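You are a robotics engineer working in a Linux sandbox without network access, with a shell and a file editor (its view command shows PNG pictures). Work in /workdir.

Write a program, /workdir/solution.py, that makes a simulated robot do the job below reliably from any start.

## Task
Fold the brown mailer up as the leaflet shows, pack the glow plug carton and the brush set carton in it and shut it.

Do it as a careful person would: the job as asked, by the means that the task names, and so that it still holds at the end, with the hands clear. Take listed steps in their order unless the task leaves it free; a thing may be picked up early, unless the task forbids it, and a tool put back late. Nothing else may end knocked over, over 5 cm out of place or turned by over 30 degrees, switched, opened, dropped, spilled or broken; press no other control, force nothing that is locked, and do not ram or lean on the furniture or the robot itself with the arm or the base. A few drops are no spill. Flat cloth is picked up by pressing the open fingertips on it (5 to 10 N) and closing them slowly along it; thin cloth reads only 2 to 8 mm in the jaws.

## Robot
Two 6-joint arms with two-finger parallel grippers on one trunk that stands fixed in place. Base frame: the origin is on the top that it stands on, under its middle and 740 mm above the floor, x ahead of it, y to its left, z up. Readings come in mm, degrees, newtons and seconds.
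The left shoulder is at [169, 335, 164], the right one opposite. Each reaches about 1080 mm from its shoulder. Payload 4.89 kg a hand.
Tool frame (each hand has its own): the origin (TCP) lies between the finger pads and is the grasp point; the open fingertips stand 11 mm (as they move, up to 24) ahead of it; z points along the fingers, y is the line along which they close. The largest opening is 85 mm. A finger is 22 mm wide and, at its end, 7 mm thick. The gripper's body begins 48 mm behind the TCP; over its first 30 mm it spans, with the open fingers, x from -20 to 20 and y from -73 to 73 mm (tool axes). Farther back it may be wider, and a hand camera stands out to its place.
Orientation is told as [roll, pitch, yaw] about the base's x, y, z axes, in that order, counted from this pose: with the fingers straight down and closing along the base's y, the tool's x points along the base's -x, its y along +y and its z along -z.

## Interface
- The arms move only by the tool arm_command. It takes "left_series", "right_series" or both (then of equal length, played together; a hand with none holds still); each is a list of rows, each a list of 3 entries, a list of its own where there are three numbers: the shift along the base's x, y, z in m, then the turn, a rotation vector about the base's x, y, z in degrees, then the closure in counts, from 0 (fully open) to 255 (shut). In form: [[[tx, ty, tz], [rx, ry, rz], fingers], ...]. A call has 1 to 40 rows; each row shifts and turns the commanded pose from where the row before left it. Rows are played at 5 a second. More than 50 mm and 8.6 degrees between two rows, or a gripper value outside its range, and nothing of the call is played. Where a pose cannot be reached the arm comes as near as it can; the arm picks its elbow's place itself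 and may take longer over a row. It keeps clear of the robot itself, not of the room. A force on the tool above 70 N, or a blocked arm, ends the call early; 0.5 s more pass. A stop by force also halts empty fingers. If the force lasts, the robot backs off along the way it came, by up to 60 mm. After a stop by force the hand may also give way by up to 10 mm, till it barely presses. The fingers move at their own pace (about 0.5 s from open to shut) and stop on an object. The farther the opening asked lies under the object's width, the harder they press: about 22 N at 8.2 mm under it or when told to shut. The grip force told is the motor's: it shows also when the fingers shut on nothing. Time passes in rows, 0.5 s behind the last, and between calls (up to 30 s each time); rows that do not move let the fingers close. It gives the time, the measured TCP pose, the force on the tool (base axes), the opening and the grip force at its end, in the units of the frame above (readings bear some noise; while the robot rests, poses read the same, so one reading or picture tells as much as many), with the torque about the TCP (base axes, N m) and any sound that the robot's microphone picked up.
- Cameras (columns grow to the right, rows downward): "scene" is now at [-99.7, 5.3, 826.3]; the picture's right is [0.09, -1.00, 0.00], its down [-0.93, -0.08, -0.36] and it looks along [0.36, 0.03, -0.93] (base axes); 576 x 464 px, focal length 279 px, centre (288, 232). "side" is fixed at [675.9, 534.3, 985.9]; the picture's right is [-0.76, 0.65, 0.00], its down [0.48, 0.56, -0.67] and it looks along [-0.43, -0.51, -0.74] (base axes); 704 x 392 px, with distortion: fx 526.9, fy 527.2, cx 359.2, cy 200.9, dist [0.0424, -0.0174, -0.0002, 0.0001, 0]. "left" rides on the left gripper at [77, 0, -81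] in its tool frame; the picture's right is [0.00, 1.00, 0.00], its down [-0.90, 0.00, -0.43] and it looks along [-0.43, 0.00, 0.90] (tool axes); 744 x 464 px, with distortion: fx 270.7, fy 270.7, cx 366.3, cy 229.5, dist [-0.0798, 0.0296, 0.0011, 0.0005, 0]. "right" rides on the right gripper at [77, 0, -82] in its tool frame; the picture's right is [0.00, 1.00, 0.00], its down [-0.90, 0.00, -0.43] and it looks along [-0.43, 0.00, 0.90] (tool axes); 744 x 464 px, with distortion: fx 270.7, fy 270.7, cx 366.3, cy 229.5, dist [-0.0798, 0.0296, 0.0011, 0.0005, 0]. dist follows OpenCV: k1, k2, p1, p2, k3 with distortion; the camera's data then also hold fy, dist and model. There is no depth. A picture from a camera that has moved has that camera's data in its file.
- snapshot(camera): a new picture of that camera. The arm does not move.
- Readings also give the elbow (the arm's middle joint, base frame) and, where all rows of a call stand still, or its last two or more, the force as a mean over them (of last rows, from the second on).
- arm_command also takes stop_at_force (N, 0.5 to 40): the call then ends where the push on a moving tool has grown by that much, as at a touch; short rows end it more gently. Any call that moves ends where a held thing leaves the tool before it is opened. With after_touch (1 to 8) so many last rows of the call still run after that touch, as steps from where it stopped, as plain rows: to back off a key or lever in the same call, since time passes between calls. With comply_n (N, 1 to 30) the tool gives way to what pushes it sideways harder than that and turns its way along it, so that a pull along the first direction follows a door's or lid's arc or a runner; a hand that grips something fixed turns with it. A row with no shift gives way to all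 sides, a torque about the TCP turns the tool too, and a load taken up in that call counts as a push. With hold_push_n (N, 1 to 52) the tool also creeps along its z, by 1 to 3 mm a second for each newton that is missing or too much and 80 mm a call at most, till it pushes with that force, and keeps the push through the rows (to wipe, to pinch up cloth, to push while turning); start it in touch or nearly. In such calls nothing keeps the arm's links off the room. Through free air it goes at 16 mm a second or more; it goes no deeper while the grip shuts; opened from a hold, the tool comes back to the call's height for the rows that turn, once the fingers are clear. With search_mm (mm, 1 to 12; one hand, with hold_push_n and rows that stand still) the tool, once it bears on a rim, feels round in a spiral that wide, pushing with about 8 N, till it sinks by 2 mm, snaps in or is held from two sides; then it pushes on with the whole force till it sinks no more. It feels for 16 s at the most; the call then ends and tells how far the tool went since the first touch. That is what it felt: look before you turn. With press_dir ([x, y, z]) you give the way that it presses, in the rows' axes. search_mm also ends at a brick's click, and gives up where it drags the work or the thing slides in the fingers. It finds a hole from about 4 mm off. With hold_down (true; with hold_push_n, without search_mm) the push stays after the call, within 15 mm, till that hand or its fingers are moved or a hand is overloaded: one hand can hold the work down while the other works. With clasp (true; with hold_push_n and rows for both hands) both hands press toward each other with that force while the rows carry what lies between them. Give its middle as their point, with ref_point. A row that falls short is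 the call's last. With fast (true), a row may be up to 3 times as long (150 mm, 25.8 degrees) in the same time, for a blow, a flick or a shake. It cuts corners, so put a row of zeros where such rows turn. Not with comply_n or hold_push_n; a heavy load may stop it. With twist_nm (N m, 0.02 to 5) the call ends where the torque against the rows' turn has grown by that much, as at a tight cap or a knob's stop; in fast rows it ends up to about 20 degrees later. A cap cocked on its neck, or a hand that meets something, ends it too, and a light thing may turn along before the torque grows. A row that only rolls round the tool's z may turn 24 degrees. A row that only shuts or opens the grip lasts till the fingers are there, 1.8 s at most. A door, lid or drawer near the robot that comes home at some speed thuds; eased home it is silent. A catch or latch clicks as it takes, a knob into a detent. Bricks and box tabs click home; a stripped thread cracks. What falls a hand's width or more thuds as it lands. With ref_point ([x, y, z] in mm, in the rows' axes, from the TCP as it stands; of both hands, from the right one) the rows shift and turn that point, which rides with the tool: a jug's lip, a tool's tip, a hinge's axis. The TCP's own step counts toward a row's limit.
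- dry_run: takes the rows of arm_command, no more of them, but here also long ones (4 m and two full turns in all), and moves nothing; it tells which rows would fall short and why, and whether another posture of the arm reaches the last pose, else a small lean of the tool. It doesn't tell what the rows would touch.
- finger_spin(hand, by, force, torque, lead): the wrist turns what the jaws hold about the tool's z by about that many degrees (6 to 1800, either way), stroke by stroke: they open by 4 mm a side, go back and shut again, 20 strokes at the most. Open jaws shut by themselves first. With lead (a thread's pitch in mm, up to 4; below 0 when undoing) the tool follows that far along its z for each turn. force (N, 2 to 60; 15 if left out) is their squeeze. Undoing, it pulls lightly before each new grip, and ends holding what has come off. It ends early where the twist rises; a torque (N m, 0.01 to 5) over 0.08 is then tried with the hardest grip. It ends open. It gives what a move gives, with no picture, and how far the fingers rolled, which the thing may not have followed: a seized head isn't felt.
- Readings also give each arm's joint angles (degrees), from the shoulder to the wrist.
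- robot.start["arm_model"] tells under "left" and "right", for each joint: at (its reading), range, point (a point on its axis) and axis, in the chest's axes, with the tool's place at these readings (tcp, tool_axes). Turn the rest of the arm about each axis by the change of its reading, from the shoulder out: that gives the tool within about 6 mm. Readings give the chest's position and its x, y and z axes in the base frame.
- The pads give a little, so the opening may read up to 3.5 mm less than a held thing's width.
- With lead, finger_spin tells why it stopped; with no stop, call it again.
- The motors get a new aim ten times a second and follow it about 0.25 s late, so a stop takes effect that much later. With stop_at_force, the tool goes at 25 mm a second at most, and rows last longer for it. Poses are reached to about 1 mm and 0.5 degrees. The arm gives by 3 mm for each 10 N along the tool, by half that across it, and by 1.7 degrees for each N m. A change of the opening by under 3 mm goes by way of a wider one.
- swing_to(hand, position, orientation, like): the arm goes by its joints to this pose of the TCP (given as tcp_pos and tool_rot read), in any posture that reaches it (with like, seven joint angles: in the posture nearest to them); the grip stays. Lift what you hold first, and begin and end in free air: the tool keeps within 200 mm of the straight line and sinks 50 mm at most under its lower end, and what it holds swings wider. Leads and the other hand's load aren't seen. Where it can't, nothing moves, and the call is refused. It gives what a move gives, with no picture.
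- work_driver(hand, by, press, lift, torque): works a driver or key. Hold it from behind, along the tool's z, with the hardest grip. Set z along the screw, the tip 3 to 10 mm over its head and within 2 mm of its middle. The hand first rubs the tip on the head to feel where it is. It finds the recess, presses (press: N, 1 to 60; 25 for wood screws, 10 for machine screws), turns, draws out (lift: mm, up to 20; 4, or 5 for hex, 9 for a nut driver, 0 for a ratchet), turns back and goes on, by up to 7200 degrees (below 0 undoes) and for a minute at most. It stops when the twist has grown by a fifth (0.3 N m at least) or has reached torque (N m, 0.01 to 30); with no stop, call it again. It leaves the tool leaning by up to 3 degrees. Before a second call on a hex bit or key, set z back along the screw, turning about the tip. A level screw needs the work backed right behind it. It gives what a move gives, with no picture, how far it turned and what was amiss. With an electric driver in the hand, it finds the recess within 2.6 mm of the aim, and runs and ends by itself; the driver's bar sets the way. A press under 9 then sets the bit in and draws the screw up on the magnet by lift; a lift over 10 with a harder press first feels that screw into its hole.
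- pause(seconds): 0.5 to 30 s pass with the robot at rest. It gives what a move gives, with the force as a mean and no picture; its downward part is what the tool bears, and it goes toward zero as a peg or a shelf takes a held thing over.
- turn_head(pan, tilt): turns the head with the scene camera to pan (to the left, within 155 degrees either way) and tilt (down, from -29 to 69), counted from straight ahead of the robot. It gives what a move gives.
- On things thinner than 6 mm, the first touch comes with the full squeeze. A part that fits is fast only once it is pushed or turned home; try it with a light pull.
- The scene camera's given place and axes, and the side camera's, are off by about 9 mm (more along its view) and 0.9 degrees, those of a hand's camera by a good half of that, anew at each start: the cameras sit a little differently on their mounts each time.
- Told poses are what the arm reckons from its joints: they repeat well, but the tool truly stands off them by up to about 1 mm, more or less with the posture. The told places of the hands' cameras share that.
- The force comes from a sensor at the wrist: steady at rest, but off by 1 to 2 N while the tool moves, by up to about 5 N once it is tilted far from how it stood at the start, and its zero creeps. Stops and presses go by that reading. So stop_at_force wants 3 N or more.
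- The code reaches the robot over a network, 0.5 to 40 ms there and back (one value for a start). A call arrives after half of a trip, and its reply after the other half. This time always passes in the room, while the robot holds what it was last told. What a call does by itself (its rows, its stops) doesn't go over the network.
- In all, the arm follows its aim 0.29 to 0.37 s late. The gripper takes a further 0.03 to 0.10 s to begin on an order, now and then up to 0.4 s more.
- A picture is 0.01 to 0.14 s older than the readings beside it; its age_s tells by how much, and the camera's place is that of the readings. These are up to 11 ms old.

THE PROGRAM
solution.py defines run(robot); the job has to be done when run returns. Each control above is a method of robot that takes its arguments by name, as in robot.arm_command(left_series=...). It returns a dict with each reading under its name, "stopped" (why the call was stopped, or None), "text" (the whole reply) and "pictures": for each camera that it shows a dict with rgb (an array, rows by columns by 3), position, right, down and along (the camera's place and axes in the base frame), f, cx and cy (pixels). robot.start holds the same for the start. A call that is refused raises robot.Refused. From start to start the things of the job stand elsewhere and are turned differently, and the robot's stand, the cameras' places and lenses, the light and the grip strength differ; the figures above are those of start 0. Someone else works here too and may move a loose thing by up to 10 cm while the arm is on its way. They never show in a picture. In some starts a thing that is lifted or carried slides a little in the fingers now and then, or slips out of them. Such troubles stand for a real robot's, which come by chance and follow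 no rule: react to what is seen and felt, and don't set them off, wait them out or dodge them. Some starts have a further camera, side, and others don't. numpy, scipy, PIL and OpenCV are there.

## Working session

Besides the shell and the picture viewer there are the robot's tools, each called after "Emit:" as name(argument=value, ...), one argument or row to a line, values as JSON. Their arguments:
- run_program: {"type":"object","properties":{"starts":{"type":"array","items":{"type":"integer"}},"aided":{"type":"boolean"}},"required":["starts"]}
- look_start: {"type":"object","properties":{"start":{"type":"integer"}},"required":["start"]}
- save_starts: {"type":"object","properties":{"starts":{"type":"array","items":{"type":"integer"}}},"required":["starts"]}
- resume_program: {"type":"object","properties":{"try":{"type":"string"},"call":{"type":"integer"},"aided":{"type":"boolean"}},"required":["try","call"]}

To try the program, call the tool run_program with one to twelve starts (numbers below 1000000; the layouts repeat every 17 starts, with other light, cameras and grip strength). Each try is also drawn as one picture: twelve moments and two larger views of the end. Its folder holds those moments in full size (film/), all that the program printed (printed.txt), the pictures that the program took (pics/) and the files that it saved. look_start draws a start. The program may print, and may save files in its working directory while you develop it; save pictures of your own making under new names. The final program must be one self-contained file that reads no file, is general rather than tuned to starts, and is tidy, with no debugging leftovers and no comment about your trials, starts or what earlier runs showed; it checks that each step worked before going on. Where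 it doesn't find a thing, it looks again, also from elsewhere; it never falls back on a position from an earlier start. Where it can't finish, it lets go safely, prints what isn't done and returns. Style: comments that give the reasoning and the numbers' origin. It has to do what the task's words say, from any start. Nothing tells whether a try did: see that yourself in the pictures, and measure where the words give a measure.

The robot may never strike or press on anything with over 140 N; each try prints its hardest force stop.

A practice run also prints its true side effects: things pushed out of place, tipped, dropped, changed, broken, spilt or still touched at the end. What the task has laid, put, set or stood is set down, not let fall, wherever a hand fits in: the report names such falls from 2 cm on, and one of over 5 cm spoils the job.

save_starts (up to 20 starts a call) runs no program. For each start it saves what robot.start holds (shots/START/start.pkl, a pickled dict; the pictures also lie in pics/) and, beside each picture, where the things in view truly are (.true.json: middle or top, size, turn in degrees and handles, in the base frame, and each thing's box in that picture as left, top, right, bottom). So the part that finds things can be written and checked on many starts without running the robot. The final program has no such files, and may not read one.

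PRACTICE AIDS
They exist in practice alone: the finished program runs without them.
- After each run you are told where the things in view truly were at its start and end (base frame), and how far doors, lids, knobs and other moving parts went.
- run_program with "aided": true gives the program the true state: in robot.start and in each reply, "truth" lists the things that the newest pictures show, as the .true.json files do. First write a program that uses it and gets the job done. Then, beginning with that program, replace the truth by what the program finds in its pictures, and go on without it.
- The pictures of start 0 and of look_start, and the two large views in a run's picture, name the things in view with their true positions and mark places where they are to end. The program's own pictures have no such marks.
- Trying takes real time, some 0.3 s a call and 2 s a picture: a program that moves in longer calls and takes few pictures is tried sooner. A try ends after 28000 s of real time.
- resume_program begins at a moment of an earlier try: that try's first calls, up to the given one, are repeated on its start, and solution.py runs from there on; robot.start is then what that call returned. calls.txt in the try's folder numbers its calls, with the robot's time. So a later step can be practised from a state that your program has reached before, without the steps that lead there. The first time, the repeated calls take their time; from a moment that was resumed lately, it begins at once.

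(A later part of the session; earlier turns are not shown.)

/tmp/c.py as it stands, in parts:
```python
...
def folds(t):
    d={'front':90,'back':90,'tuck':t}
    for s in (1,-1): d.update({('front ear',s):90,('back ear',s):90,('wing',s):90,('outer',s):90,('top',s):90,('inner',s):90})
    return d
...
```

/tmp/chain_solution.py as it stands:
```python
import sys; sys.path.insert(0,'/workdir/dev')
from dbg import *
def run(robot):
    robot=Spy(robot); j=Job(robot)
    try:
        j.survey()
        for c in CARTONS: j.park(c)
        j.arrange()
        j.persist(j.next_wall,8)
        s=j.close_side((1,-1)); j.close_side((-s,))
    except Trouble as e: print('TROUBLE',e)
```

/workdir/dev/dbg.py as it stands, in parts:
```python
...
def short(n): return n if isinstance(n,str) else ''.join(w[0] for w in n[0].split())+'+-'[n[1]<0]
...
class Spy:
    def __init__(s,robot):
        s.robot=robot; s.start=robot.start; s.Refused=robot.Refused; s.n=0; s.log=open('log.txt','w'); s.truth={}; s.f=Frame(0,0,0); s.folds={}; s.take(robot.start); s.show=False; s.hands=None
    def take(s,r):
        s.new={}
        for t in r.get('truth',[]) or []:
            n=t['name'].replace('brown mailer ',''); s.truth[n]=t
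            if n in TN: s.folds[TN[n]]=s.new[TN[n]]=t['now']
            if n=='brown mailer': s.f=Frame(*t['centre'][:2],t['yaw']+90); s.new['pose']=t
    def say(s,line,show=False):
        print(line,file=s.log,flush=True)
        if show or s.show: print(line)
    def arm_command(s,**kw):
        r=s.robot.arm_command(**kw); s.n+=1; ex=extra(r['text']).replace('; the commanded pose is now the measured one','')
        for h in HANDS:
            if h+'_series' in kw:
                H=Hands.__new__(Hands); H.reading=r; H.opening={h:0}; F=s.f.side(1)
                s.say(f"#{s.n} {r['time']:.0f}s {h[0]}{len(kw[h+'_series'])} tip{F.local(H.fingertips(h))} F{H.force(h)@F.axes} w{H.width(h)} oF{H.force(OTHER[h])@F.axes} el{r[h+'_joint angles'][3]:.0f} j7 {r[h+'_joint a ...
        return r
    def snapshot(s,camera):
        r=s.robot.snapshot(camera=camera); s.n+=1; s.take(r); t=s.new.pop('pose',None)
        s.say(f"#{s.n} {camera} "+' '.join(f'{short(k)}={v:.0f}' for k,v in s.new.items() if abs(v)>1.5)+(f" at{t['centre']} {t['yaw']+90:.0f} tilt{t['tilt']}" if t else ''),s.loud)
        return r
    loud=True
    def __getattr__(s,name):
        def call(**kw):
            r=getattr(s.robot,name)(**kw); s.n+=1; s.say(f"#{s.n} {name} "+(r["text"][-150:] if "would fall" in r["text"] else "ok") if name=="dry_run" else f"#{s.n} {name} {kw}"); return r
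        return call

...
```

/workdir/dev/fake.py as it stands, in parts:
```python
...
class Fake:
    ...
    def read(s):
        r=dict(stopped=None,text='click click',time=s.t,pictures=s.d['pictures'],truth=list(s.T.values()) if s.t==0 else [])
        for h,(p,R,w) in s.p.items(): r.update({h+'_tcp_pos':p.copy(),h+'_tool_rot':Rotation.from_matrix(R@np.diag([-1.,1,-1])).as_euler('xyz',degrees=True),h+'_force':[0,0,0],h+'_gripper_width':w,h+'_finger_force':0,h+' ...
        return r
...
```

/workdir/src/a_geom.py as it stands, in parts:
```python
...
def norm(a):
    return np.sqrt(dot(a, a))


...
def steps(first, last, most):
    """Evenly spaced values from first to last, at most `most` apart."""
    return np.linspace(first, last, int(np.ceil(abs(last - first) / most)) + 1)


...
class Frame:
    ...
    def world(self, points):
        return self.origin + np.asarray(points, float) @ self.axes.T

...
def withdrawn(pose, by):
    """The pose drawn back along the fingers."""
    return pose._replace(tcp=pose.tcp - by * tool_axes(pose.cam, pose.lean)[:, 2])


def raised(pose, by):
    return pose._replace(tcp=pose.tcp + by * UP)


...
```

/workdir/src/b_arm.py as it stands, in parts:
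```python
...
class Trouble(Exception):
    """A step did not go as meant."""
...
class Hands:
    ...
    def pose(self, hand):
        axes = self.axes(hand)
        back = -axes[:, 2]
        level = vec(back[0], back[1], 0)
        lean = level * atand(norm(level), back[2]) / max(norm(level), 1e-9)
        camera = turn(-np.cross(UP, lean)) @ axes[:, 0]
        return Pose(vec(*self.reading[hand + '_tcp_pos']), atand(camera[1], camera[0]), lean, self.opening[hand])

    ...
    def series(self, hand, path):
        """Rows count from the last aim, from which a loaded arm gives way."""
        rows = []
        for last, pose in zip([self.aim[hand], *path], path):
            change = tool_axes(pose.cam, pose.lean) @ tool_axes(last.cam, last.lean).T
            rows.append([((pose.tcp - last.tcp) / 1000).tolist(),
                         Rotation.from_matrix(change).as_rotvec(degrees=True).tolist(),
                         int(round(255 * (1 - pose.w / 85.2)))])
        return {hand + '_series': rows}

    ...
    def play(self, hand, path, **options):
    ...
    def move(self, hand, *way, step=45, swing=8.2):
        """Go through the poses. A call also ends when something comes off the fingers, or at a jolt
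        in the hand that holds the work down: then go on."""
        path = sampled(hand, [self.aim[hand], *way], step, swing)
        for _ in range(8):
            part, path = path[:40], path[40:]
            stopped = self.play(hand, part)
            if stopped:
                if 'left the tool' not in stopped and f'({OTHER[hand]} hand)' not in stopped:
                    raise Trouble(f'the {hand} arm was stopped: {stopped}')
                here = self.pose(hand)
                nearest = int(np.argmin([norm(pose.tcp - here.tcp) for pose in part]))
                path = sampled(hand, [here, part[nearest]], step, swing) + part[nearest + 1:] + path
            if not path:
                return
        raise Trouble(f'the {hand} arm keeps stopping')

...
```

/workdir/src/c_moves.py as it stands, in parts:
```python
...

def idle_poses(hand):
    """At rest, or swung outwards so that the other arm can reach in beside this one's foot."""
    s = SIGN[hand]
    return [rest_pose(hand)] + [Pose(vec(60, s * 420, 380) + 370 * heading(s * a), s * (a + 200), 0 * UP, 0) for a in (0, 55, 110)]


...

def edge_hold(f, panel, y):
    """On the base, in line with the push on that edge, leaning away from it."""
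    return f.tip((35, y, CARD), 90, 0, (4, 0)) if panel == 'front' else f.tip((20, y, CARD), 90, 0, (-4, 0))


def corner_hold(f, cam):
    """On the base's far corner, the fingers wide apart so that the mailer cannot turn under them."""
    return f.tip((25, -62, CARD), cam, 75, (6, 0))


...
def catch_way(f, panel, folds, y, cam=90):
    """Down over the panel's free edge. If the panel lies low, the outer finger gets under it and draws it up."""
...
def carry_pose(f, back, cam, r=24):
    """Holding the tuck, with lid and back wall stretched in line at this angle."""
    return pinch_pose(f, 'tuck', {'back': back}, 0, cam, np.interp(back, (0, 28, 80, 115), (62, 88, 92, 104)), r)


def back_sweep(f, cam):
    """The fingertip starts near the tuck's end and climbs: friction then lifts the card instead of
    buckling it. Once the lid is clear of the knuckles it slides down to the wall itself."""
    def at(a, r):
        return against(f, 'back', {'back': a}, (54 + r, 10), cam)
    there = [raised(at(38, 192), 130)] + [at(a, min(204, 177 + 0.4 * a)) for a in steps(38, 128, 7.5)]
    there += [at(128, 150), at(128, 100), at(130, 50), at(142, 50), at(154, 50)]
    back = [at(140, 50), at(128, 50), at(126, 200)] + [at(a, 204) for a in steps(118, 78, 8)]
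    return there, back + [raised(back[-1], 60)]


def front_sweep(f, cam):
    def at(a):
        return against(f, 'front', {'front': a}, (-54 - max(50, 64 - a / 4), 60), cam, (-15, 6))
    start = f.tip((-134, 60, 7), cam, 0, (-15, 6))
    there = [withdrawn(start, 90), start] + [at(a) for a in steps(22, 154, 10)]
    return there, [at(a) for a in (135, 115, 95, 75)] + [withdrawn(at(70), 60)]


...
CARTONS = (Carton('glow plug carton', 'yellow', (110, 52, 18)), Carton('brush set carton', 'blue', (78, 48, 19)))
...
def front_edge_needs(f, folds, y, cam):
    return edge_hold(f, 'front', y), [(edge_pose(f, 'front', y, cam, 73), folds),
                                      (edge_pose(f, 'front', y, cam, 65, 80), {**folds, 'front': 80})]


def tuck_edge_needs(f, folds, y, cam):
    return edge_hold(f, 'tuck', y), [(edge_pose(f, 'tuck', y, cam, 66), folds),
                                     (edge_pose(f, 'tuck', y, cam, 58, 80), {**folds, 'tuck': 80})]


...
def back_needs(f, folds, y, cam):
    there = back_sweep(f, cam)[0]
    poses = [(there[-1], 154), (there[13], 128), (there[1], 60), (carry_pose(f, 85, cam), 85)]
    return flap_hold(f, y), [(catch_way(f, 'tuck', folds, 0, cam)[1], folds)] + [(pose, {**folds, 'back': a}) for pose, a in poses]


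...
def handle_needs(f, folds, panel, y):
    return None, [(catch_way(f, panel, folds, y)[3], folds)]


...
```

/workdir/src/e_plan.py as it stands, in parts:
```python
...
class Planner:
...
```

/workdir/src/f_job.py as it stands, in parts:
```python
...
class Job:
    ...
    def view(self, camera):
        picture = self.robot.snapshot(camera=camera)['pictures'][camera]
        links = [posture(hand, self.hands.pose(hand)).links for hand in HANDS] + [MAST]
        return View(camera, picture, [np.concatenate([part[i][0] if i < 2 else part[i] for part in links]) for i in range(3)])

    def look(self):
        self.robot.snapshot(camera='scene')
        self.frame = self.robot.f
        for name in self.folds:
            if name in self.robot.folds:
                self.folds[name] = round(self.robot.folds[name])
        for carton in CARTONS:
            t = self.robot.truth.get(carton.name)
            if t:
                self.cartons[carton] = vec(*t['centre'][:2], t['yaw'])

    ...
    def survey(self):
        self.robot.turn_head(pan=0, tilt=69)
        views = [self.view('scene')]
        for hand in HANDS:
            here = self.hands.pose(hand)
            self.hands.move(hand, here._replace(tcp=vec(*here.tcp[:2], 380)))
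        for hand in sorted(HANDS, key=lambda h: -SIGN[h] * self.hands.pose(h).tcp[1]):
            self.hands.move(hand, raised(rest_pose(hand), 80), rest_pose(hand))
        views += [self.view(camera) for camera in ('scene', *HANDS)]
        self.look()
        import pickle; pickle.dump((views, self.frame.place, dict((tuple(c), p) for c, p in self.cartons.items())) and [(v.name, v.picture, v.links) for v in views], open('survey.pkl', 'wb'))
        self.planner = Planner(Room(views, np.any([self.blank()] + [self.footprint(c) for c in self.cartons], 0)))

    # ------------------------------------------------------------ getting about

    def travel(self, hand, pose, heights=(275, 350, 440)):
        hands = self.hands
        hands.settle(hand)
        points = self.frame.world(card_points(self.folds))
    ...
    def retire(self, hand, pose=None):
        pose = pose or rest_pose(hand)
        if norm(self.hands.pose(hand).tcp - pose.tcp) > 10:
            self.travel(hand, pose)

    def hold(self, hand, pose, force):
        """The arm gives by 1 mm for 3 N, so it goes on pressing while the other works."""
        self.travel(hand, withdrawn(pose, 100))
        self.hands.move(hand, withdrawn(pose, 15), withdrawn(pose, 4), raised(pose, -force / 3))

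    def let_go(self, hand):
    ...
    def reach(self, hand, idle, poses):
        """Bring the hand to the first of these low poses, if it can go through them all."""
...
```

Emit:
resume_program(
  try="065_start14",
  call=73,
  aided=true,
)

```text
start 14: the program ran to its end; ended at 404 s after 141 calls; force stops 2, the hardest at 70 N; side effects: none; picture: runs/067_start14/film.png
truly, at the start (base frame, mm): brown mailer middle [119.0, -154.0, 2.0], turned -103.0 degrees; glow plug carton middle [140.0, 260.0, 9.0], turned -116.0 degrees; brown mailer inside top [123.0, -155.0, 3.0], turned -103.0 degrees; brush set carton middle [289.0, -406.0, 10.0], turned -130.0 degrees; leaflet middle [519.0, -133.0, 133.0], turned -99.0 degrees; brown mailer left lid wing middle [309.0, -90.0, 2.0], turned to 0.0 degrees (shut 90.0, open 0.0); brown mailer tuck flap middle [365.0, -209.0, 2.0], turned to -0.0 degrees (shut 90.0, open 0.0); pen pot middle [710.0, 300.0, 49.0], turned -90.0 degrees
truly, at the end (base frame, mm): brown mailer middle [52.0, -112.0, 2.0], turned -97.0 degrees; glow plug carton middle [360.0, -509.0, 9.0], turned 140.0 degrees; brown mailer inside top [56.0, -112.0, 3.0], turned -97.0 degrees; brush set carton middle [289.0, -406.0, 10.0], turned -130.0 degrees; brown mailer back wall middle [138.0, -122.0, 2.0], turned to 0.0 degrees (shut 90.0, open 0.0); brown mailer front wall middle [-34.0, -102.0, 2.0], turned to 0.3 degrees (shut 90.0, open 0.0); brown mailer left outer wall middle [66.0, 11.0, 2.0], turned to 0.1 degrees (shut 90.0, open 0.0); brown mailer right outer wall middle [38.0, -235.0, 2.0], turned to 0.1 degrees (shut 90.0, open 0.0); brown mailer left back ear middle [149.0, -11.0, 2.0],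 turned to 0.1 degrees (shut 90.0, open 0.0); brown mailer right back ear middle [124.0, -232.0, 2.0], turned to 0.5 degrees (shut 90.0, open 0.0); brown mailer lid middle [222.0, -132.0, 2.0], turned to 0.0 degrees (shut 90.0, open 0.0); brown mailer right front ear middle [-45.0, -213.0, 2.0], turned to 0.1 degrees (shut 90.0, open 0.0); brown mailer left wall top middle [70.0, 46.0, 2.0], turned to -0.1 degrees (shut 90.0, open 0.0); brown mailer right wall top middle [34.0, -270.0, 2.0], turned to -0.1 degrees (shut 90.0, open 0.0); brown mailer left lid wing middle [234.0, -29.0, 2.0], turned to 0.0 degrees (shut 90.0, open 0.0); brown mailer right lid wing middle [211.0, -234.0, 2.0], turned to 0.0 degrees (shut 90.0, open 0.0)
truly, parts that move: brown mailer left lid wing turns from 90 (shut) to 0 (open) degrees: 0 at the start, 0 to 0.1 on the way, 0 at the end; brown mailer tuck flap turns from 90 (shut) to 0 (open) degrees: -0 at the start, -0 to 1 on the way, 1 at the end; brown mailer right lid wing turns from 90 (shut) to 0 (open) degrees: 0 at the start, 0 to 0 on the way, 0 at the end; brown mailer right back ear turns from 90 (shut) to 0 (open) degrees: 0.6 at the start, 0.5 to 0.6 on the way, 0.5 at the end; brown mailer lid turns from 90 (shut) to 0 (open) degrees: -0 at the start, -0 to -0 on the way, 0 at the end; brown mailer back wall turns from 90 (shut) to 0 (open) degrees: 0 at the start, 0 to 0 on the way, 0 at the end; brown mailer right outer wall turns from 90 (shut) to 0 (open) degrees: 0.1 at the start, 0 to 0.1 on the way, 0.1 at the end; brown mailer left inner wall turns from 90 (shut) to 0 (open) degrees: -0 at the start, -0 to -0 on the way, -0 at the end
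0 (-4, 0) 70 f [22, 21, 'X', 23, 22] 0.0
0 (-4, 0) 45 f [23, 22, 24, 'X', 24] 0.0
0 (-4, 0) 90 slow [21, 22, 22, 21, 22] 0.0
0 (-4, 0) 90 push [22, 24, 25, 22, 24] 0.0
0 (-4, 0) 90 light [12, 12, 12, 12, 12] 0.0
0 (-12, 0) 90 f [22, 23, 23, 22, 24] 0.0
0 (-8, -8) 90 f [26, 26, 26, 26, 25] 0.0
70 (0, 0) 90 f [23, 21, 20, 20, 21] 73.1
70 (0, -6) 90 f [24, 23, 24, 23, 25] 70.0
```

```bash
cd /workdir; python3 - <<'E'
p='src/c_moves.py'; s=open(p).read()
a=s.index("def edge_hold"); b=s.index("def corner_hold")
s=s[:a]+'''# A hand holds the blank down with its fingers wide apart: the mailer cannot turn under them, and
# their links spring, whereas shut fingers chatter on the hard table.

def edge_hold(f, y):
    """On the base, in line with the push on an edge."""
    return f.tip((48, y, CARD), 90, 70)


'''+s[b:]
s=s.replace('''    """On the base's far corner, the fingers wide apart so that the mailer cannot turn under them."""''','''    """On the base's far corner, beyond the front wall's reach."""''')
s=s.replace("edge_hold(f, 'front', y)","edge_hold(f, y)").replace("edge_hold(f, 'tuck', y)","edge_hold(f, y)")
s=s.replace("for a in steps(22, 154, 10)]","for a in steps(22, 162, 10)]")
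s=s.replace("at(130, 50), at(142, 50), at(154, 50)]","at(130, 50), at(146, 50), at(160, 50)]")
s=s.replace("(there[1], 60), (carry_pose(f, 85, cam), 85)]","(there[1], 60)] + [(carry_pose(f, a, cam), a) for a in (80, 115)]")
s=s.replace("    return None, [(catch_way(f, panel, folds, y)[3], folds)]","    return None, [(pose, folds) for pose in catch_way(f, panel, folds, y)[3::-3]]")
s=s.replace('''def idle_poses(hand):''','''def second_view(hand, middle):
    """Over the blank with the camera turned half round from rest: the two pictures tell its mount's error."""
    return Pose(vec(np.clip(middle[0] + 40, 270, 330), middle[1] / 2 + SIGN[hand] * 50, 310), SIGN[hand] * 90, 0 * UP, 0)


def idle_poses(hand):''')
open(p,'w').write(s)

p='src/b_arm.py'; s=open(p).read()
s=s.replace('''            stopped = self.play(hand, part)
            if stopped:''','''            stopped = self.play(hand, part)
            if 'out of reach' in self.reading['text'] and norm(self.pose(hand).tcp - part[-1].tcp) > 12:
                raise Trouble(f'the {hand} arm fell short')
            if stopped:''')
s=s.replace("int(round(255 * (1 - pose.w / 85.2)))])\n        return {hand","int(round(255 * max(0, 1 - pose.w / 85.2)))])\n        return {hand")
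open(p,'w').write(s)

p='src/f_job.py'; s=open(p).read()
s=s.replace("edge_hold(f, panel, y)","edge_hold(f, y)")
s=s.replace('''        self.hands.move(hand, withdrawn(pose, 15), withdrawn(pose, 4), raised(pose, -force / 3))
''','''        self.hands.move(hand, withdrawn(pose, 15), *[raised(pose, z) for z in steps(4, -force / 3, 1.5)])
''')
s=s.replace('''        self.robot.snapshot(camera='scene')
        self.frame = self.robot.f
''','''        views = [self.view(camera) for camera in HANDS]
        self.robot.keep(views, self.folds, self.frame)
        self.frame = self.robot.f
''')
s=s.replace('''        views += [self.view(camera) for camera in ('scene', *HANDS)]
        self.look()
''','''        views += [self.view(camera) for camera in ('scene', *HANDS)]
        self.frame = self.robot.f
        self.cartons = {c: vec(*self.robot.truth[c.name]['centre'][:2], self.robot.truth[c.name]['yaw']) for c in CARTONS}
''')
a=s.index("        import pickle"); b=s.index("        self.planner = Planner(Room")
s=s[:a]+s[b:]
s=s.replace('''for c in self.cartons], 0)))
''','''for c in self.cartons], 0)))
        for hand in HANDS:
            self.travel(hand, second_view(hand, self.frame.world((60, 0, 0))), (310, 380))
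            views.append(self.view(hand))
            self.retire(hand)
        self.robot.keep(views, self.folds, self.frame)
''')
open(p,'w').write(s)

p='dev/dbg.py'; s=open(p).read()
s=s.replace("    loud=True\n","""    loud=False
    def keep(s,views,folds,frame):
        import pickle
        cart={k:(*t['centre'],t['yaw']) for k,t in s.truth.items() if 'carton' in k and 'goal' not in k}
        pickle.dump(dict(views=[(v.name,v.picture,v.links) for v in views],folds=dict(s.folds),place=s.f.place,belief=(dict(folds),frame.place),cartons=cart),open(f'look{s.n:03d}.pkl','wb'))
        s.say(f"#{s.n} look "+' '.join(f'{short(k)}={v:.0f}' for k,v in s.folds.items() if abs(v)>2.5)+f' at{s.f.place}',True)
""")
open(p,'w').write(s)
E
cp /tmp/chain_solution.py solution.py
```

```text
(no output)
```

Emit:
run_program(
  starts=[0,4,12,14],
  aided=true,
)

```text
start 0: the program ran to its end; ended at 585 s after 291 calls; force stops 0; side effects: none; picture: runs/068_start0/film.png
truly, at the start (base frame, mm): brown mailer middle [277.0, 49.0, 2.0], turned 80.0 degrees; glow plug carton middle [171.0, -321.0, 9.0], turned -67.0 degrees; brown mailer inside top [273.0, 49.0, 3.0], turned 80.0 degrees; brush set carton middle [103.0, 297.0, 10.0], turned 42.0 degrees; brown mailer left front ear middle [340.0, -76.0, 2.0], turned to -0.0 degrees (shut 90.0, open 0.0); brown mailer front wall middle [362.0, 33.0, 2.0], turned to 0.0 degrees (shut 90.0, open 0.0); brown mailer left outer wall middle [254.0, -73.0, 2.0], turned to -0.0 degrees (shut 90.0, open 0.0)
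truly, at the end (base frame, mm): brown mailer middle [251.0, -81.0, 2.0], turned -41.0 degrees; glow plug carton middle [338.0, 549.0, 9.0], turned 60.0 degrees; brown mailer inside top [253.0, -78.0, 3.0], turned -41.0 degrees; brush set carton middle [319.0, -569.0, 10.0], turned -60.0 degrees; brown mailer right front ear middle [288.0, -202.0, 33.0], turned to -35.9 degrees (shut 90.0, open 0.0); brown mailer right inner wall middle [399.0, -207.0, 2.0], turned to -0.2 degrees (shut 90.0, open 0.0); brown mailer right wall top middle [372.0, -184.0, 2.0], turned to -0.2 degrees (shut 90.0, open 0.0); brown mailer right outer wall middle [344.0, -161.0, 2.0], turned to 0.5 degrees (shut 90.0, open 0.0); brown mailer front wall middle [215.0, -122.0, 34.0], turned to 89.9 degrees (shut 90.0, open 0.0); brown mailer left lid wing middle [283.0, 117.0, 2.0], turned to 0.4 degrees (shut 90.0, open 0.0); brown mailer tuck flap middle [414.0, 110.0, 11.0], turned to 19.1 degrees (shut 90.0, open 0.0); brown mailer right back ear middle [390.0, -89.0, 2.0], turned to 1.4 degrees (shut 90.0, open 0.0); brown mailer left back ear middle [221.0, 56.0, 2.0], turned to 1.4 degrees (shut 90.0, open 0.0); brown mailer lid middle [362.0, 49.0, 2.0], turned to 0.1 degrees (shut 90.0, open 0.0); brown mailer left front ear middle [125.0, -63.0, 33.0], turned to -35.8 degrees (shut 90.0, open 0.0); brown mailer back wall middle [307.0, -15.0, 2.0], turned to -0.0 degrees (shut 90.0, open 0.0)
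truly, parts that move: brown mailer left front ear turns from 90 (shut) to 0 (open) degrees: -0 at the start, -67.6 to -0 on the way, -35.8 at the end; brown mailer front wall turns from 90 (shut) to 0 (open) degrees: 0 at the start, 0 to 157.9 on the way, 89.9 at the end; brown mailer left outer wall turns from 90 (shut) to 0 (open) degrees: -0 at the start, -0 to 0.8 on the way, 0.5 at the end; brown mailer right inner wall turns from 90 (shut) to 0 (open) degrees: 0 at the start, -0.2 to 0 on the way, -0.2 at the end; brown mailer right wall top turns from 90 (shut) to 0 (open) degrees: 0 at the start, -0.3 to 0 on the way, -0.2 at the end; brown mailer right outer wall turns from 90 (shut) to 0 (open) degrees: -0 at the start, -0 to 0.7 on the way, 0.5 at the end; brown mailer right back ear turns from 90 (shut) to 0 (open) degrees: 0 at the start, 0 to 1.4 on the way, 1.4 at the end; brown mailer right front ear turns from 90 (shut) to 0 (open) degrees: -0 at the start, -67.6 to -0 on the way, -35.9 at the end
 [ 171. -321.  -67.] right [-32.   75.5   0. ]
#41 look  at[277.  49. 170.]
grasp glow plug carton [ 137. -257.  -60.] left [ -66.5 -767.7  380. ] (180, 0) 22.0
park [340. 550.  60.]
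#59 look  at[277.  49. 170.]
nudge brush set carton [103. 297.  42.] right [-60.9 -54.9   0. ]
#69 look  at[277.  49. 170.]
nudge brush set carton [103. 297.  42.] right [-60.9 -54.9   0. ]
#77 look  at[277.  49. 170.]
nudge brush set carton [103. 297.  42.] right [-60.9 -54.9   0. ]
#85 look  at[277.  49. 170.]
nudge brush set carton [103. 297.  42.] right [-60.9 -54.9   0. ]
#93 look  at[277.  49. 170.]
grasp brush set carton [ 47. 248.  41.] right [272.2 723.1 380. ] (180, 0) 23.0
park [ 320. -570.  300.]
#111 look  at[277.  49. 170.]
front_edge_needs Way(margin=np.float64(25.0), hand='right', s=1, option=(28, 180)) [277.  49. 170.]
#131 look front=36 at[274.  49. 170.]
front_needs Way(margin=np.float64(25.0), hand='right', s=1, option=(0, 90)) [274.  49. 170.]
#149 look fe+=-36 front=92 fe-=-36 at[273.  49. 169.]
slide Way(margin=np.float64(25.0), hand='left', s=1, option=(26,)) [[273.0, 49.0, 169.0], [234.0, -126.0, -170.0]]
#159 look fe+=-36 front=92 fe-=-36 at[ 234. -126.  189.]
tuck_edge_needs Way(margin=np.float64(25.0), hand='right', s=-1, option=(42, 0)) [ 234. -126.  189.]
#185 look fe+=-36 front=91 fe-=-36 at[ 270. -124.  189.]
slide Way(margin=np.float64(25.0), hand='left', s=1, option=(26,)) [[270.0, -124.0, 189.0], [306.0, -144.0, 170.0], [306.0, -126.0, 140.0], [288.0, -72.0, 70.0], [288.0, -36.0, 50.0]]
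#195 look fe+=-36 front=91 fe-=-36 at[289. -36.  50.]
back_needs Way(margin=np.float64(20.0), hand='right', s=-1, option=(-205, 90)) [289. -36.  50.]
mishap: the fingers did not close on the card
#209 look fe+=-36 front=91 fe-=-36 at[289. -36.  50.]
tuck_edge_needs Way(margin=np.float64(20.0), hand='left', s=1, option=(0, 0)) [289. -36.  50.]
#230 look fe+=-36 front=90 fe-=-36 at[277. -50.  50.]
tuck_edge_needs Way(margin=np.float64(25.0), hand='left', s=1, option=(0, 0)) [277. -50.  50.]
mishap: the edge of the tuck was not felt
#251 look fe+=-36 front=90 fe-=-36 at[272. -56.  50.]
tuck_edge_needs Way(margin=np.float64(25.0), hand='left', s=-1, option=(0, 0)) [272. -56.  50.]
mishap: the edge of the tuck was not felt
#272 look fe+=-36 front=90 fe-=-36 at[266. -63.  50.]
tuck_edge_needs Way(margin=np.float64(25.0), hand='left', s=1, option=(0, 180)) [266. -63.  50.]
#291 look fe+=-36 front=90 fe-=-36 tuck=19 at[251. -81.  49.]
TROUBLE too many attempts failed

start 4: the program ran to its end; ended at 464 s after 232 calls; force stops 4, the hardest at 70 N; side effects: none; picture: runs/068_start4/film.png
truly, at the start (base frame, mm): brown mailer middle [242.0, 14.0, 2.0], turned 114.0 degrees; glow plug carton middle [21.0, -252.0, 9.0], turned -81.0 degrees; brown mailer inside top [238.0, 13.0, 3.0], turned 114.0 degrees; brush set carton middle [99.0, 272.0, 10.0], turned 163.0 degrees
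truly, at the end (base frame, mm): brown mailer middle [166.0, -144.0, 2.0], turned -20.0 degrees; glow plug carton middle [321.0, 591.0, 9.0], turned 60.0 degrees; brown mailer inside top [168.0, -140.0, 3.0], turned -20.0 degrees; brush set carton middle [300.0, -469.0, 10.0], turned 140.0 degrees; brown mailer right front ear middle [245.0, -244.0, 33.0], turned to -34.4 degrees (shut 90.0, open 0.0); brown mailer right inner wall middle [350.0, -210.0, 2.0], turned to -0.2 degrees (shut 90.0, open 0.0); brown mailer right wall top middle [317.0, -198.0, 2.0], turned to -0.3 degrees (shut 90.0, open 0.0); brown mailer right outer wall middle [283.0, -186.0, 2.0], turned to 0.3 degrees (shut 90.0, open 0.0); brown mailer front wall middle [148.0, -195.0, 34.0], turned to 89.6 degrees (shut 90.0, open 0.0); brown mailer right back ear middle [300.0, -101.0, 2.0], turned to 1.4 degrees (shut 90.0, open 0.0); brown mailer tuck flap middle [251.0, 94.0, 3.0], turned to 1.2 degrees (shut 90.0, open 0.0); brown mailer left front ear middle [43.0, -172.0, 33.0], turned to -34.4 degrees (shut 90.0, open 0.0); brown mailer back wall middle [196.0, -62.0, 2.0], turned to -0.0 degrees (shut 90.0, open 0.0); brown mailer right lid wing middle [322.0, -17.0, 2.0], turned to 0.3 degrees (shut 90.0, open 0.0); brown mailer lid middle [224.0, 17.0, 2.0], turned to 0.5 degrees (shut 90.0, open 0.0); brown mailer left lid wing middle [127.0, 52.0, 2.0], turned to 0.3 degrees (shut 90.0, open 0.0)
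truly, parts that move: brown mailer right front ear turns from 90 (shut) to 0 (open) degrees: -0 at the start, -65.5 to -0 on the way, -34.4 at the end; brown mailer right inner wall turns from 90 (shut) to 0 (open) degrees: 0 at the start, -0.2 to 0 on the way, -0.2 at the end; brown mailer right wall top turns from 90 (shut) to 0 (open) degrees: 0 at the start, -0.3 to 0 on the way, -0.3 at the end; brown mailer right outer wall turns from 90 (shut) to 0 (open) degrees: -0 at the start, -0 to 0.8 on the way, 0.3 at the end; brown mailer front wall turns from 90 (shut) to 0 (open) degrees: 0 at the start, 0 to 157.2 on the way, 89.6 at the end; brown mailer right back ear turns from 90 (shut) to 0 (open) degrees: 0 at the start, 0 to 1.4 on the way, 1.4 at the end; brown mailer left inner wall turns from 90 (shut) to 0 (open) degrees: 0 at the start, 0 to 0 on the way, 0 at the end; brown mailer left wall top turns from 90 (shut) to 0 (open) degrees: 0 at the start, -0.2 to 0 on the way, -0.2 at the end
. -252.  -81.] left [ 272.2 -723.1  380. ] (180, 0) 23.0
park [320. 590.  60.]
#37 look  at[242.  14. 204.]
grasp brush set carton [ 99. 272. 163.] right [-66.5 767.7 380. ] (0, -30) 17.0
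park [ 300. -470.  140.]
#55 look  at[242.  14. 204.]
front_edge_needs Way(margin=np.float64(25.0), hand='left', s=1, option=(28, 180)) [242.  14. 204.]
#77 look front=36 at[238.  13. 204.]
front_needs Way(margin=np.float64(25.0), hand='right', s=1, option=(0, 90)) [238.  13. 204.]
#95 look fe-=-35 front=92 fe+=-35 at[238.  12. 203.]
slide Way(margin=np.float64(25.0), hand='left', s=1, option=(26,)) [[238.0, 12.0, 203.0], [198.0, -54.0, 70.0]]
#105 look fe-=-35 front=92 fe+=-35 at[198. -54.  70.]
tuck_edge_needs Way(margin=np.float64(25.0), hand='left', s=-1, option=(42, 0)) [198. -54.  70.]
#128 look fe-=-35 front=91 fe+=-35 at[191. -71.  70.]
tuck_edge_needs Way(margin=np.float64(25.0), hand='left', s=1, option=(0, 0)) [191. -71.  70.]
#137 281s l13 tip[287.5  -1.3  22.3] F[-0.1 -0.  -0.4] w0.0 oF[0.3 1.5 4.5] el149 j7 -94 stopped in row 7 (right hand): the force on the tool passed its limit at 70 N (the readings are from after the stop)
#149 look fe-=-34 front=91 fe+=-34 at[189. -77.  70.]
tuck_edge_needs Way(margin=np.float64(25.0), hand='left', s=1, option=(0, 0)) [189. -77.  70.]
#168 look fe-=-34 front=90 fe+=-34 at[ 179. -108.   70.]
tuck_edge_needs Way(margin=np.float64(25.0), hand='left', s=1, option=(0, 0)) [ 179. -108.   70.]
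#177 360s l13 tip[280.4  -0.8  33.7] F[-0.7 -0.2  0.1] w0.0 oF[-1.   3.7  9.6] el146 j7 -89 stopped in row 10 (right hand): the force on the tool passed its limit at 70 N (the readings are from after the stop)
#188 look fe-=-34 front=90 fe+=-34 at[ 175. -120.   70.]
tuck_edge_needs Way(margin=np.float64(24.860679626464844), hand='left', s=1, option=(0, 0)) [ 175. -120.   70.]
#199 403s l13 tip[272.4  -0.5  37.4] F[ 0.   0.  -0.1] w0.0 oF[-0.6  1.1  3.5] el146 j7 -86 stopped in row 11 (right hand): the force on the tool passed its limit at 70 N (the readings are from after the stop)
#211 look fe-=-34 front=90 fe+=-34 at[ 168. -139.   70.]
tuck_edge_needs Way(margin=np.float64(13.680339813232422), hand='left', s=1, option=(0, 0)) [ 168. -139.   70.]
#220 444s l13 tip[289.2   0.3  18.8] F[ 0.3 -0.1  0.2] w0.0 oF[0.2 2.3 5.6] el145 j7 -82 stopped in row 7 (right hand): the force on the tool passed its limit at 70 N (the readings are from after the stop)
#232 look fe-=-34 front=90 fe+=-34 at[ 166. -144.   70.]
TROUBLE too many attempts failed

start 12: the program ran to its end; ended at 491 s after 227 calls; force stops 5, the hardest at 70 N; side effects: none; picture: runs/068_start12/film.png
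truly, at the start (base frame, mm): brown mailer middle [168.0, 50.0, 2.0], turned -101.0 degrees; glow plug carton middle [295.0, 311.0, 9.0], turned -126.0 degrees; brown mailer inside top [172.0, 50.0, 3.0], turned -101.0 degrees; brush set carton middle [22.0, -226.0, 10.0], turned -38.0 degrees; leaflet middle [571.0, 148.0, 133.0], turned -87.0 degrees; pen pot middle [710.0, 500.0, 49.0], turned -90.0 degrees; brown mailer tuck flap middle [416.0, 2.0, 2.0], turned to -0.0 degrees (shut 90.0, open 0.0); brown mailer lid middle [337.0, 18.0, 2.0], turned to -0.0 degrees (shut 90.0, open 0.0); brown mailer right lid wing middle [317.0, -84.0, 2.0], turned to 0.0 degrees (shut 90.0, open 0.0); brown mailer left lid wing middle [356.0, 119.0, 2.0], turned to 0.0 degrees (shut 90.0, open 0.0); brown mailer left inner wall middle [206.0, 241.0, 2.0], turned to 0.0 degrees (shut 90.0, open 0.0); notebook middle [660.0, -320.0, 7.0], turned -102.0 degrees
truly, at the end (base frame, mm): brown mailer middle [41.0, 80.0, 2.0], turned -101.0 degrees; glow plug carton middle [360.0, -510.0, 9.0], turned 140.0 degrees; brown mailer inside top [44.0, 80.0, 3.0], turned -101.0 degrees; brush set carton middle [358.0, 510.0, 10.0], turned -140.0 degrees; brown mailer left lid wing middle [229.0, 148.0, 3.0], turned to 0.0 degrees (shut 90.0, open 0.0); brown mailer left back ear middle [146.0, 173.0, 2.0], turned to 1.3 degrees (shut 90.0, open 0.0); brown mailer left inner wall middle [79.0, 271.0, 2.0], turned to -0.2 degrees (shut 90.0, open 0.0); brown mailer left wall top middle [72.0, 237.0, 2.0], turned to -0.2 degrees (shut 90.0, open 0.0); leaflet middle [571.0, 148.0, 133.0], turned -87.0 degrees; brown mailer left outer wall middle [65.0, 202.0, 2.0], turned to 0.3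 degrees (shut 90.0, open 0.0); brown mailer tuck flap middle [287.0, 31.0, 11.0], turned to 14.0 degrees (shut 90.0, open 0.0); brown mailer lid middle [209.0, 47.0, 3.0], turned to 1.2 degrees (shut 90.0, open 0.0); brown mailer right lid wing middle [188.0, -55.0, 3.0], turned to 0.1 degrees (shut 90.0, open 0.0); brown mailer back wall middle [126.0, 63.0, 2.0], turned to -0.0 degrees (shut 90.0, open 0.0)
truly, parts that move: brown mailer tuck flap turns from 90 (shut) to 0 (open) degrees: -0 at the start, -0 to 32.7 on the way, 14 at the end; brown mailer lid turns from 90 (shut) to 0 (open) degrees: -0 at the start, -0 to 15.7 on the way, 1.2 at the end; brown mailer right lid wing turns from 90 (shut) to 0 (open) degrees: 0 at the start, 0 to 0.1 on the way, 0.1 at the end; brown mailer left lid wing turns from 90 (shut) to 0 (open) degrees: 0 at the start, 0 to 0.1 on the way, 0 at the end; brown mailer left inner wall turns from 90 (shut) to 0 (open) degrees: 0 at the start, -0.2 to 0 on the way, -0.2 at the end; brown mailer left wall top turns from 90 (shut) to 0 (open) degrees: 0 at the start, -0.2 to 0 on the way, -0.2 at the end; brown mailer left back ear turns from 90 (shut) to 0 (open) degrees: 0 at the start, 0 to 1.4 on the way, 1.3 at the end; brown mailer left outer wall turns from 90 (shut) to 0 (open) degrees: -0 at the start, -0 to 0.8 on the way, 0.3 at the end
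#19 look  at[168.  50. -11.]
grasp glow plug carton [ 295.  311. -126.] right [430. 420. 380.] (0, 0) 24.0
park [ 360. -510.  140.]
#37 look  at[168.  50. -11.]
grasp brush set carton [  22. -226.  -38.] left [ 272.2 -723.1  380. ] (0, 0) 23.0
park [360. 510. 220.]
#56 look  at[168.  50. -11.]
tuck_edge_needs Way(margin=np.float64(25.0), hand='left', s=-1, option=(42, 0)) [168.  50. -11.]
#65 125s l13 tip[287.3 -40.6  19.5] F[-0.1  0.4  0.5] w0.0 oF[ 0.4 -0.2  5.3] el101 j7 -154 stopped in row 7 (right hand): the force on the tool passed its limit at 70 N (the readings are from after the stop)
#77 look  at[161.  53. -11.]
tuck_edge_needs Way(margin=np.float64(25.0), hand='left', s=1, option=(0, 180)) [161.  53. -11.]
#88 173s l13 tip[285.9   0.7  20.3] F[-1.2  0.3  0.2] w0.0 oF[-0.2 -0.7  4.2] el107 j7 23 stopped in row 7 (right hand): the force on the tool passed its limit at 70 N (the readings are from after the stop)
#100 look  at[153.  56. -11.]
tuck_edge_needs Way(margin=np.float64(25.0), hand='left', s=1, option=(0, 180)) [153.  56. -11.]
#121 look  at[123.  63. -12.]
tuck_edge_needs Way(margin=np.float64(25.0), hand='right', s=1, option=(0, 0)) [123.  63. -12.]
#132 260s r13 tip[277.3  -0.8  32.1] F[-0.1  0.2  0.7] w0.0 oF[-1.7 -0.7  3.5] el111 j7 -134 stopped in row 10 (left hand): the force on the tool passed its limit at 70 N (the readings are from after the stop)
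#144 look  at[109.  66. -12.]
tuck_edge_needs Way(margin=np.float64(25.0), hand='right', s=1, option=(0, 0)) [109.  66. -12.]
#154 314s r13 tip[269.7  -0.6  41.6] F[ 0.1 -0.1  0.2] w0.0 oF[-0.8 -0.9  4.2] el111 j7 -133 stopped in row 12 (left hand): the force on the tool passed its limit at 70 N (the readings are from after the stop)
#166 look  at[ 90.  71. -12.]
tuck_edge_needs Way(margin=np.float64(25.0), hand='right', s=1, option=(0, 0)) [ 90.  71. -12.]
#185 look  at[ 62.  77. -11.]
tuck_edge_needs Way(margin=np.float64(25.0), hand='right', s=1, option=(0, 0)) [ 62.  77. -11.]
#194 413s r13 tip[288.7  -1.   14.7] F[0.4 0.5 0.4] w0.0 oF[0.4 1.7 5.9] el117 j7 -128 stopped in row 6 (left hand): the force on the tool passed its limit at 70 N (the readings are from after the stop)
#206 look lid=3 at[ 56.  78. -12.]
tuck_edge_needs Way(margin=np.float64(25.0), hand='right', s=1, option=(0, 0)) [ 56.  78. -12.]
#227 look tuck=14 at[ 41.  80. -11.]
TROUBLE too many attempts failed

start 14: the program ran to its end; ended at 413 s after 208 calls; force stops 5, the hardest at 70 N; side effects: none; picture: runs/068_start14/film.png
truly, at the start (base frame, mm): brown mailer middle [119.0, -154.0, 2.0], turned -103.0 degrees; glow plug carton middle [140.0, 260.0, 9.0], turned -116.0 degrees; brown mailer inside top [123.0, -155.0, 3.0], turned -103.0 degrees; brush set carton middle [289.0, -406.0, 10.0], turned -130.0 degrees; leaflet middle [519.0, -133.0, 133.0], turned -99.0 degrees; brown mailer left lid wing middle [309.0, -90.0, 2.0], turned to 0.0 degrees (shut 90.0, open 0.0); brown mailer tuck flap middle [365.0, -209.0, 2.0], turned to -0.0 degrees (shut 90.0, open 0.0); pen pot middle [710.0, 300.0, 49.0], turned -90.0 degrees
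truly, at the end (base frame, mm): brown mailer middle [-7.0, -104.0, 2.0], turned -97.0 degrees; glow plug carton middle [359.0, -510.0, 9.0], turned 140.0 degrees; brown mailer inside top [-3.0, -105.0, 3.0], turned -97.0 degrees; brush set carton middle [289.0, -406.0, 10.0], turned -130.0 degrees; brown mailer right lid wing middle [149.0, -229.0, 2.0], turned to 0.3 degrees (shut 90.0, open 0.0); brown mailer tuck flap middle [240.0, -136.0, 16.0], turned to 28.7 degrees (shut 90.0, open 0.0); leaflet middle [519.0, -133.0, 133.0], turned -99.0 degrees; brown mailer lid middle [163.0, -126.0, 2.0], turned to 0.0 degrees (shut 90.0, open 0.0); brown mailer right back ear middle [63.0, -225.0, 2.0], turned to 1.4 degrees (shut 90.0, open 0.0); brown mailer back wall middle [79.0, -115.0, 2.0], turned to -0.0 degrees (shut 90.0, open 0.0); brown mailer left lid wing middle [176.0, -24.0, 2.0], turned to 0.3 degrees (shut 90.0, open 0.0); brown mailer right inner wall middle [-32.0, -297.0, 2.0], turned to -0.2 degrees (shut 90.0, open 0.0); brown mailer right wall top middle [-28.0, -262.0, 2.0], turned to -0.3 degrees (shut 90.0, open 0.0)
truly, parts that move: brown mailer left lid wing turns from 90 (shut) to 0 (open) degrees: 0 at the start, 0 to 0.3 on the way, 0.3 at the end; brown mailer tuck flap turns from 90 (shut) to 0 (open) degrees: -0 at the start, -0 to 57.4 on the way, 28.7 at the end; brown mailer right lid wing turns from 90 (shut) to 0 (open) degrees: 0 at the start, 0 to 0.3 on the way, 0.3 at the end; brown mailer right back ear turns from 90 (shut) to 0 (open) degrees: 0 at the start, 0 to 1.4 on the way, 1.4 at the end; brown mailer lid turns from 90 (shut) to 0 (open) degrees: -0 at the start, -0 to 0.4 on the way, 0 at the end; brown mailer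 back wall turns from 90 (shut) to 0 (open) degrees: -0 at the start, -0 to -0 on the way, -0 at the end; brown mailer right outer wall turns from 90 (shut) to 0 (open) degrees: -0 at the start, -0 to 0.5 on the way, 0.4 at the end; brown mailer right wall top turns from 90 (shut) to 0 (open) degrees: 0 at the start, -0.3 to 0 on the way, -0.3 at the end
 380. ] (0, 0) 22.0
park [ 360. -510.  140.]
#56 look  at[ 119. -154.  -13.]
push right [236.  -82.5  24.8] [-42.4  67.8   0. ]
#63 look  at[  69. -114.   -7.]
tuck_edge_needs Way(margin=np.float64(25.0), hand='left', s=1, option=(42, 180)) [  69. -114.   -7.]
#73 128s l13 tip[285.7  42.9  24.7] F[ 0.1 -0.9  0.1] w0.0 oF[ 0.1 -1.   3.9] el101 j7 39 stopped in row 8 (right hand): the force on the tool passed its limit at 70 N (the readings are from after the stop)
#85 look  at[  60. -113.   -7.]
tuck_edge_needs Way(margin=np.float64(22.335545045071555), hand='left', s=1, option=(42, 0)) [  60. -113.   -7.]
#95 170s l13 tip[285.8  42.1  27.1] F[-0.2 -0.7  0.6] w0.0 oF[-0.2 -2.   7.8] el102 j7 -140 stopped in row 8 (right hand): the force on the tool passed its limit at 70 N (the readings are from after the stop)
#107 look  at[  50. -111.   -7.]
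tuck_edge_needs Way(margin=np.float64(19.501607356673105), hand='left', s=1, option=(0, 0)) [  50. -111.   -7.]
#120 221s l13 tip[284.2  -0.2  22.7] F[-0.1 -1.  -0.2] w0.0 oF[0.3 1.2 5.6] el97 j7 -136 stopped in row 8 (right hand): the force on the tool passed its limit at 70 N (the readings are from after the stop)
#133 look  at[  38. -110.   -7.]
tuck_edge_needs Way(margin=np.float64(19.32387468284631), hand='left', s=-1, option=(0, 0)) [  38. -110.   -7.]
#147 278s l13 tip[280.4   2.4  18.7] F[ 0.4 -0.8  0.3] w0.0 oF[-0.6 -0.8  3.2] el99 j7 -136 stopped in row 7 (right hand): the force on the tool passed its limit at 70 N (the readings are from after the stop)
#159 look  at[  22. -107.   -7.]
tuck_edge_needs Way(margin=np.float64(20.80379875817016), hand='left', s=-1, option=(0, 0)) [  22. -107.   -7.]
#171 336s l13 tip[284.7   1.7  24.1] F[ 0.  -0.4 -0.1] w0.0 oF[ 0.4 -0.2  4.6] el100 j7 -135 stopped in row 8 (right hand): the force on the tool passed its limit at 70 N (the readings are from after the stop)
#183 look  at[   9. -107.   -7.]
tuck_edge_needs Way(margin=np.float64(15.0), hand='left', s=-1, option=(0, 0)) [   9. -107.   -7.]
#204 look tuck=29 at[  -7. -104.   -7.]
front_edge_needs Way(margin=np.float64(-15.0), hand='left', s=1, option=(28, 180)) [  -7. -104.   -7.]
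mishap: no place was found where the arms can do the next step
#206 look tuck=29 at[  -7. -104.   -7.]
front_edge_needs Way(margin=np.float64(-15.0), hand='right', s=1, option=(28, 180)) [  -7. -104.   -7.]
mishap: no place was found where the arms can do the next step
#208 look tuck=29 at[  -7. -104.   -7.]
TROUBLE too many attempts failed
```

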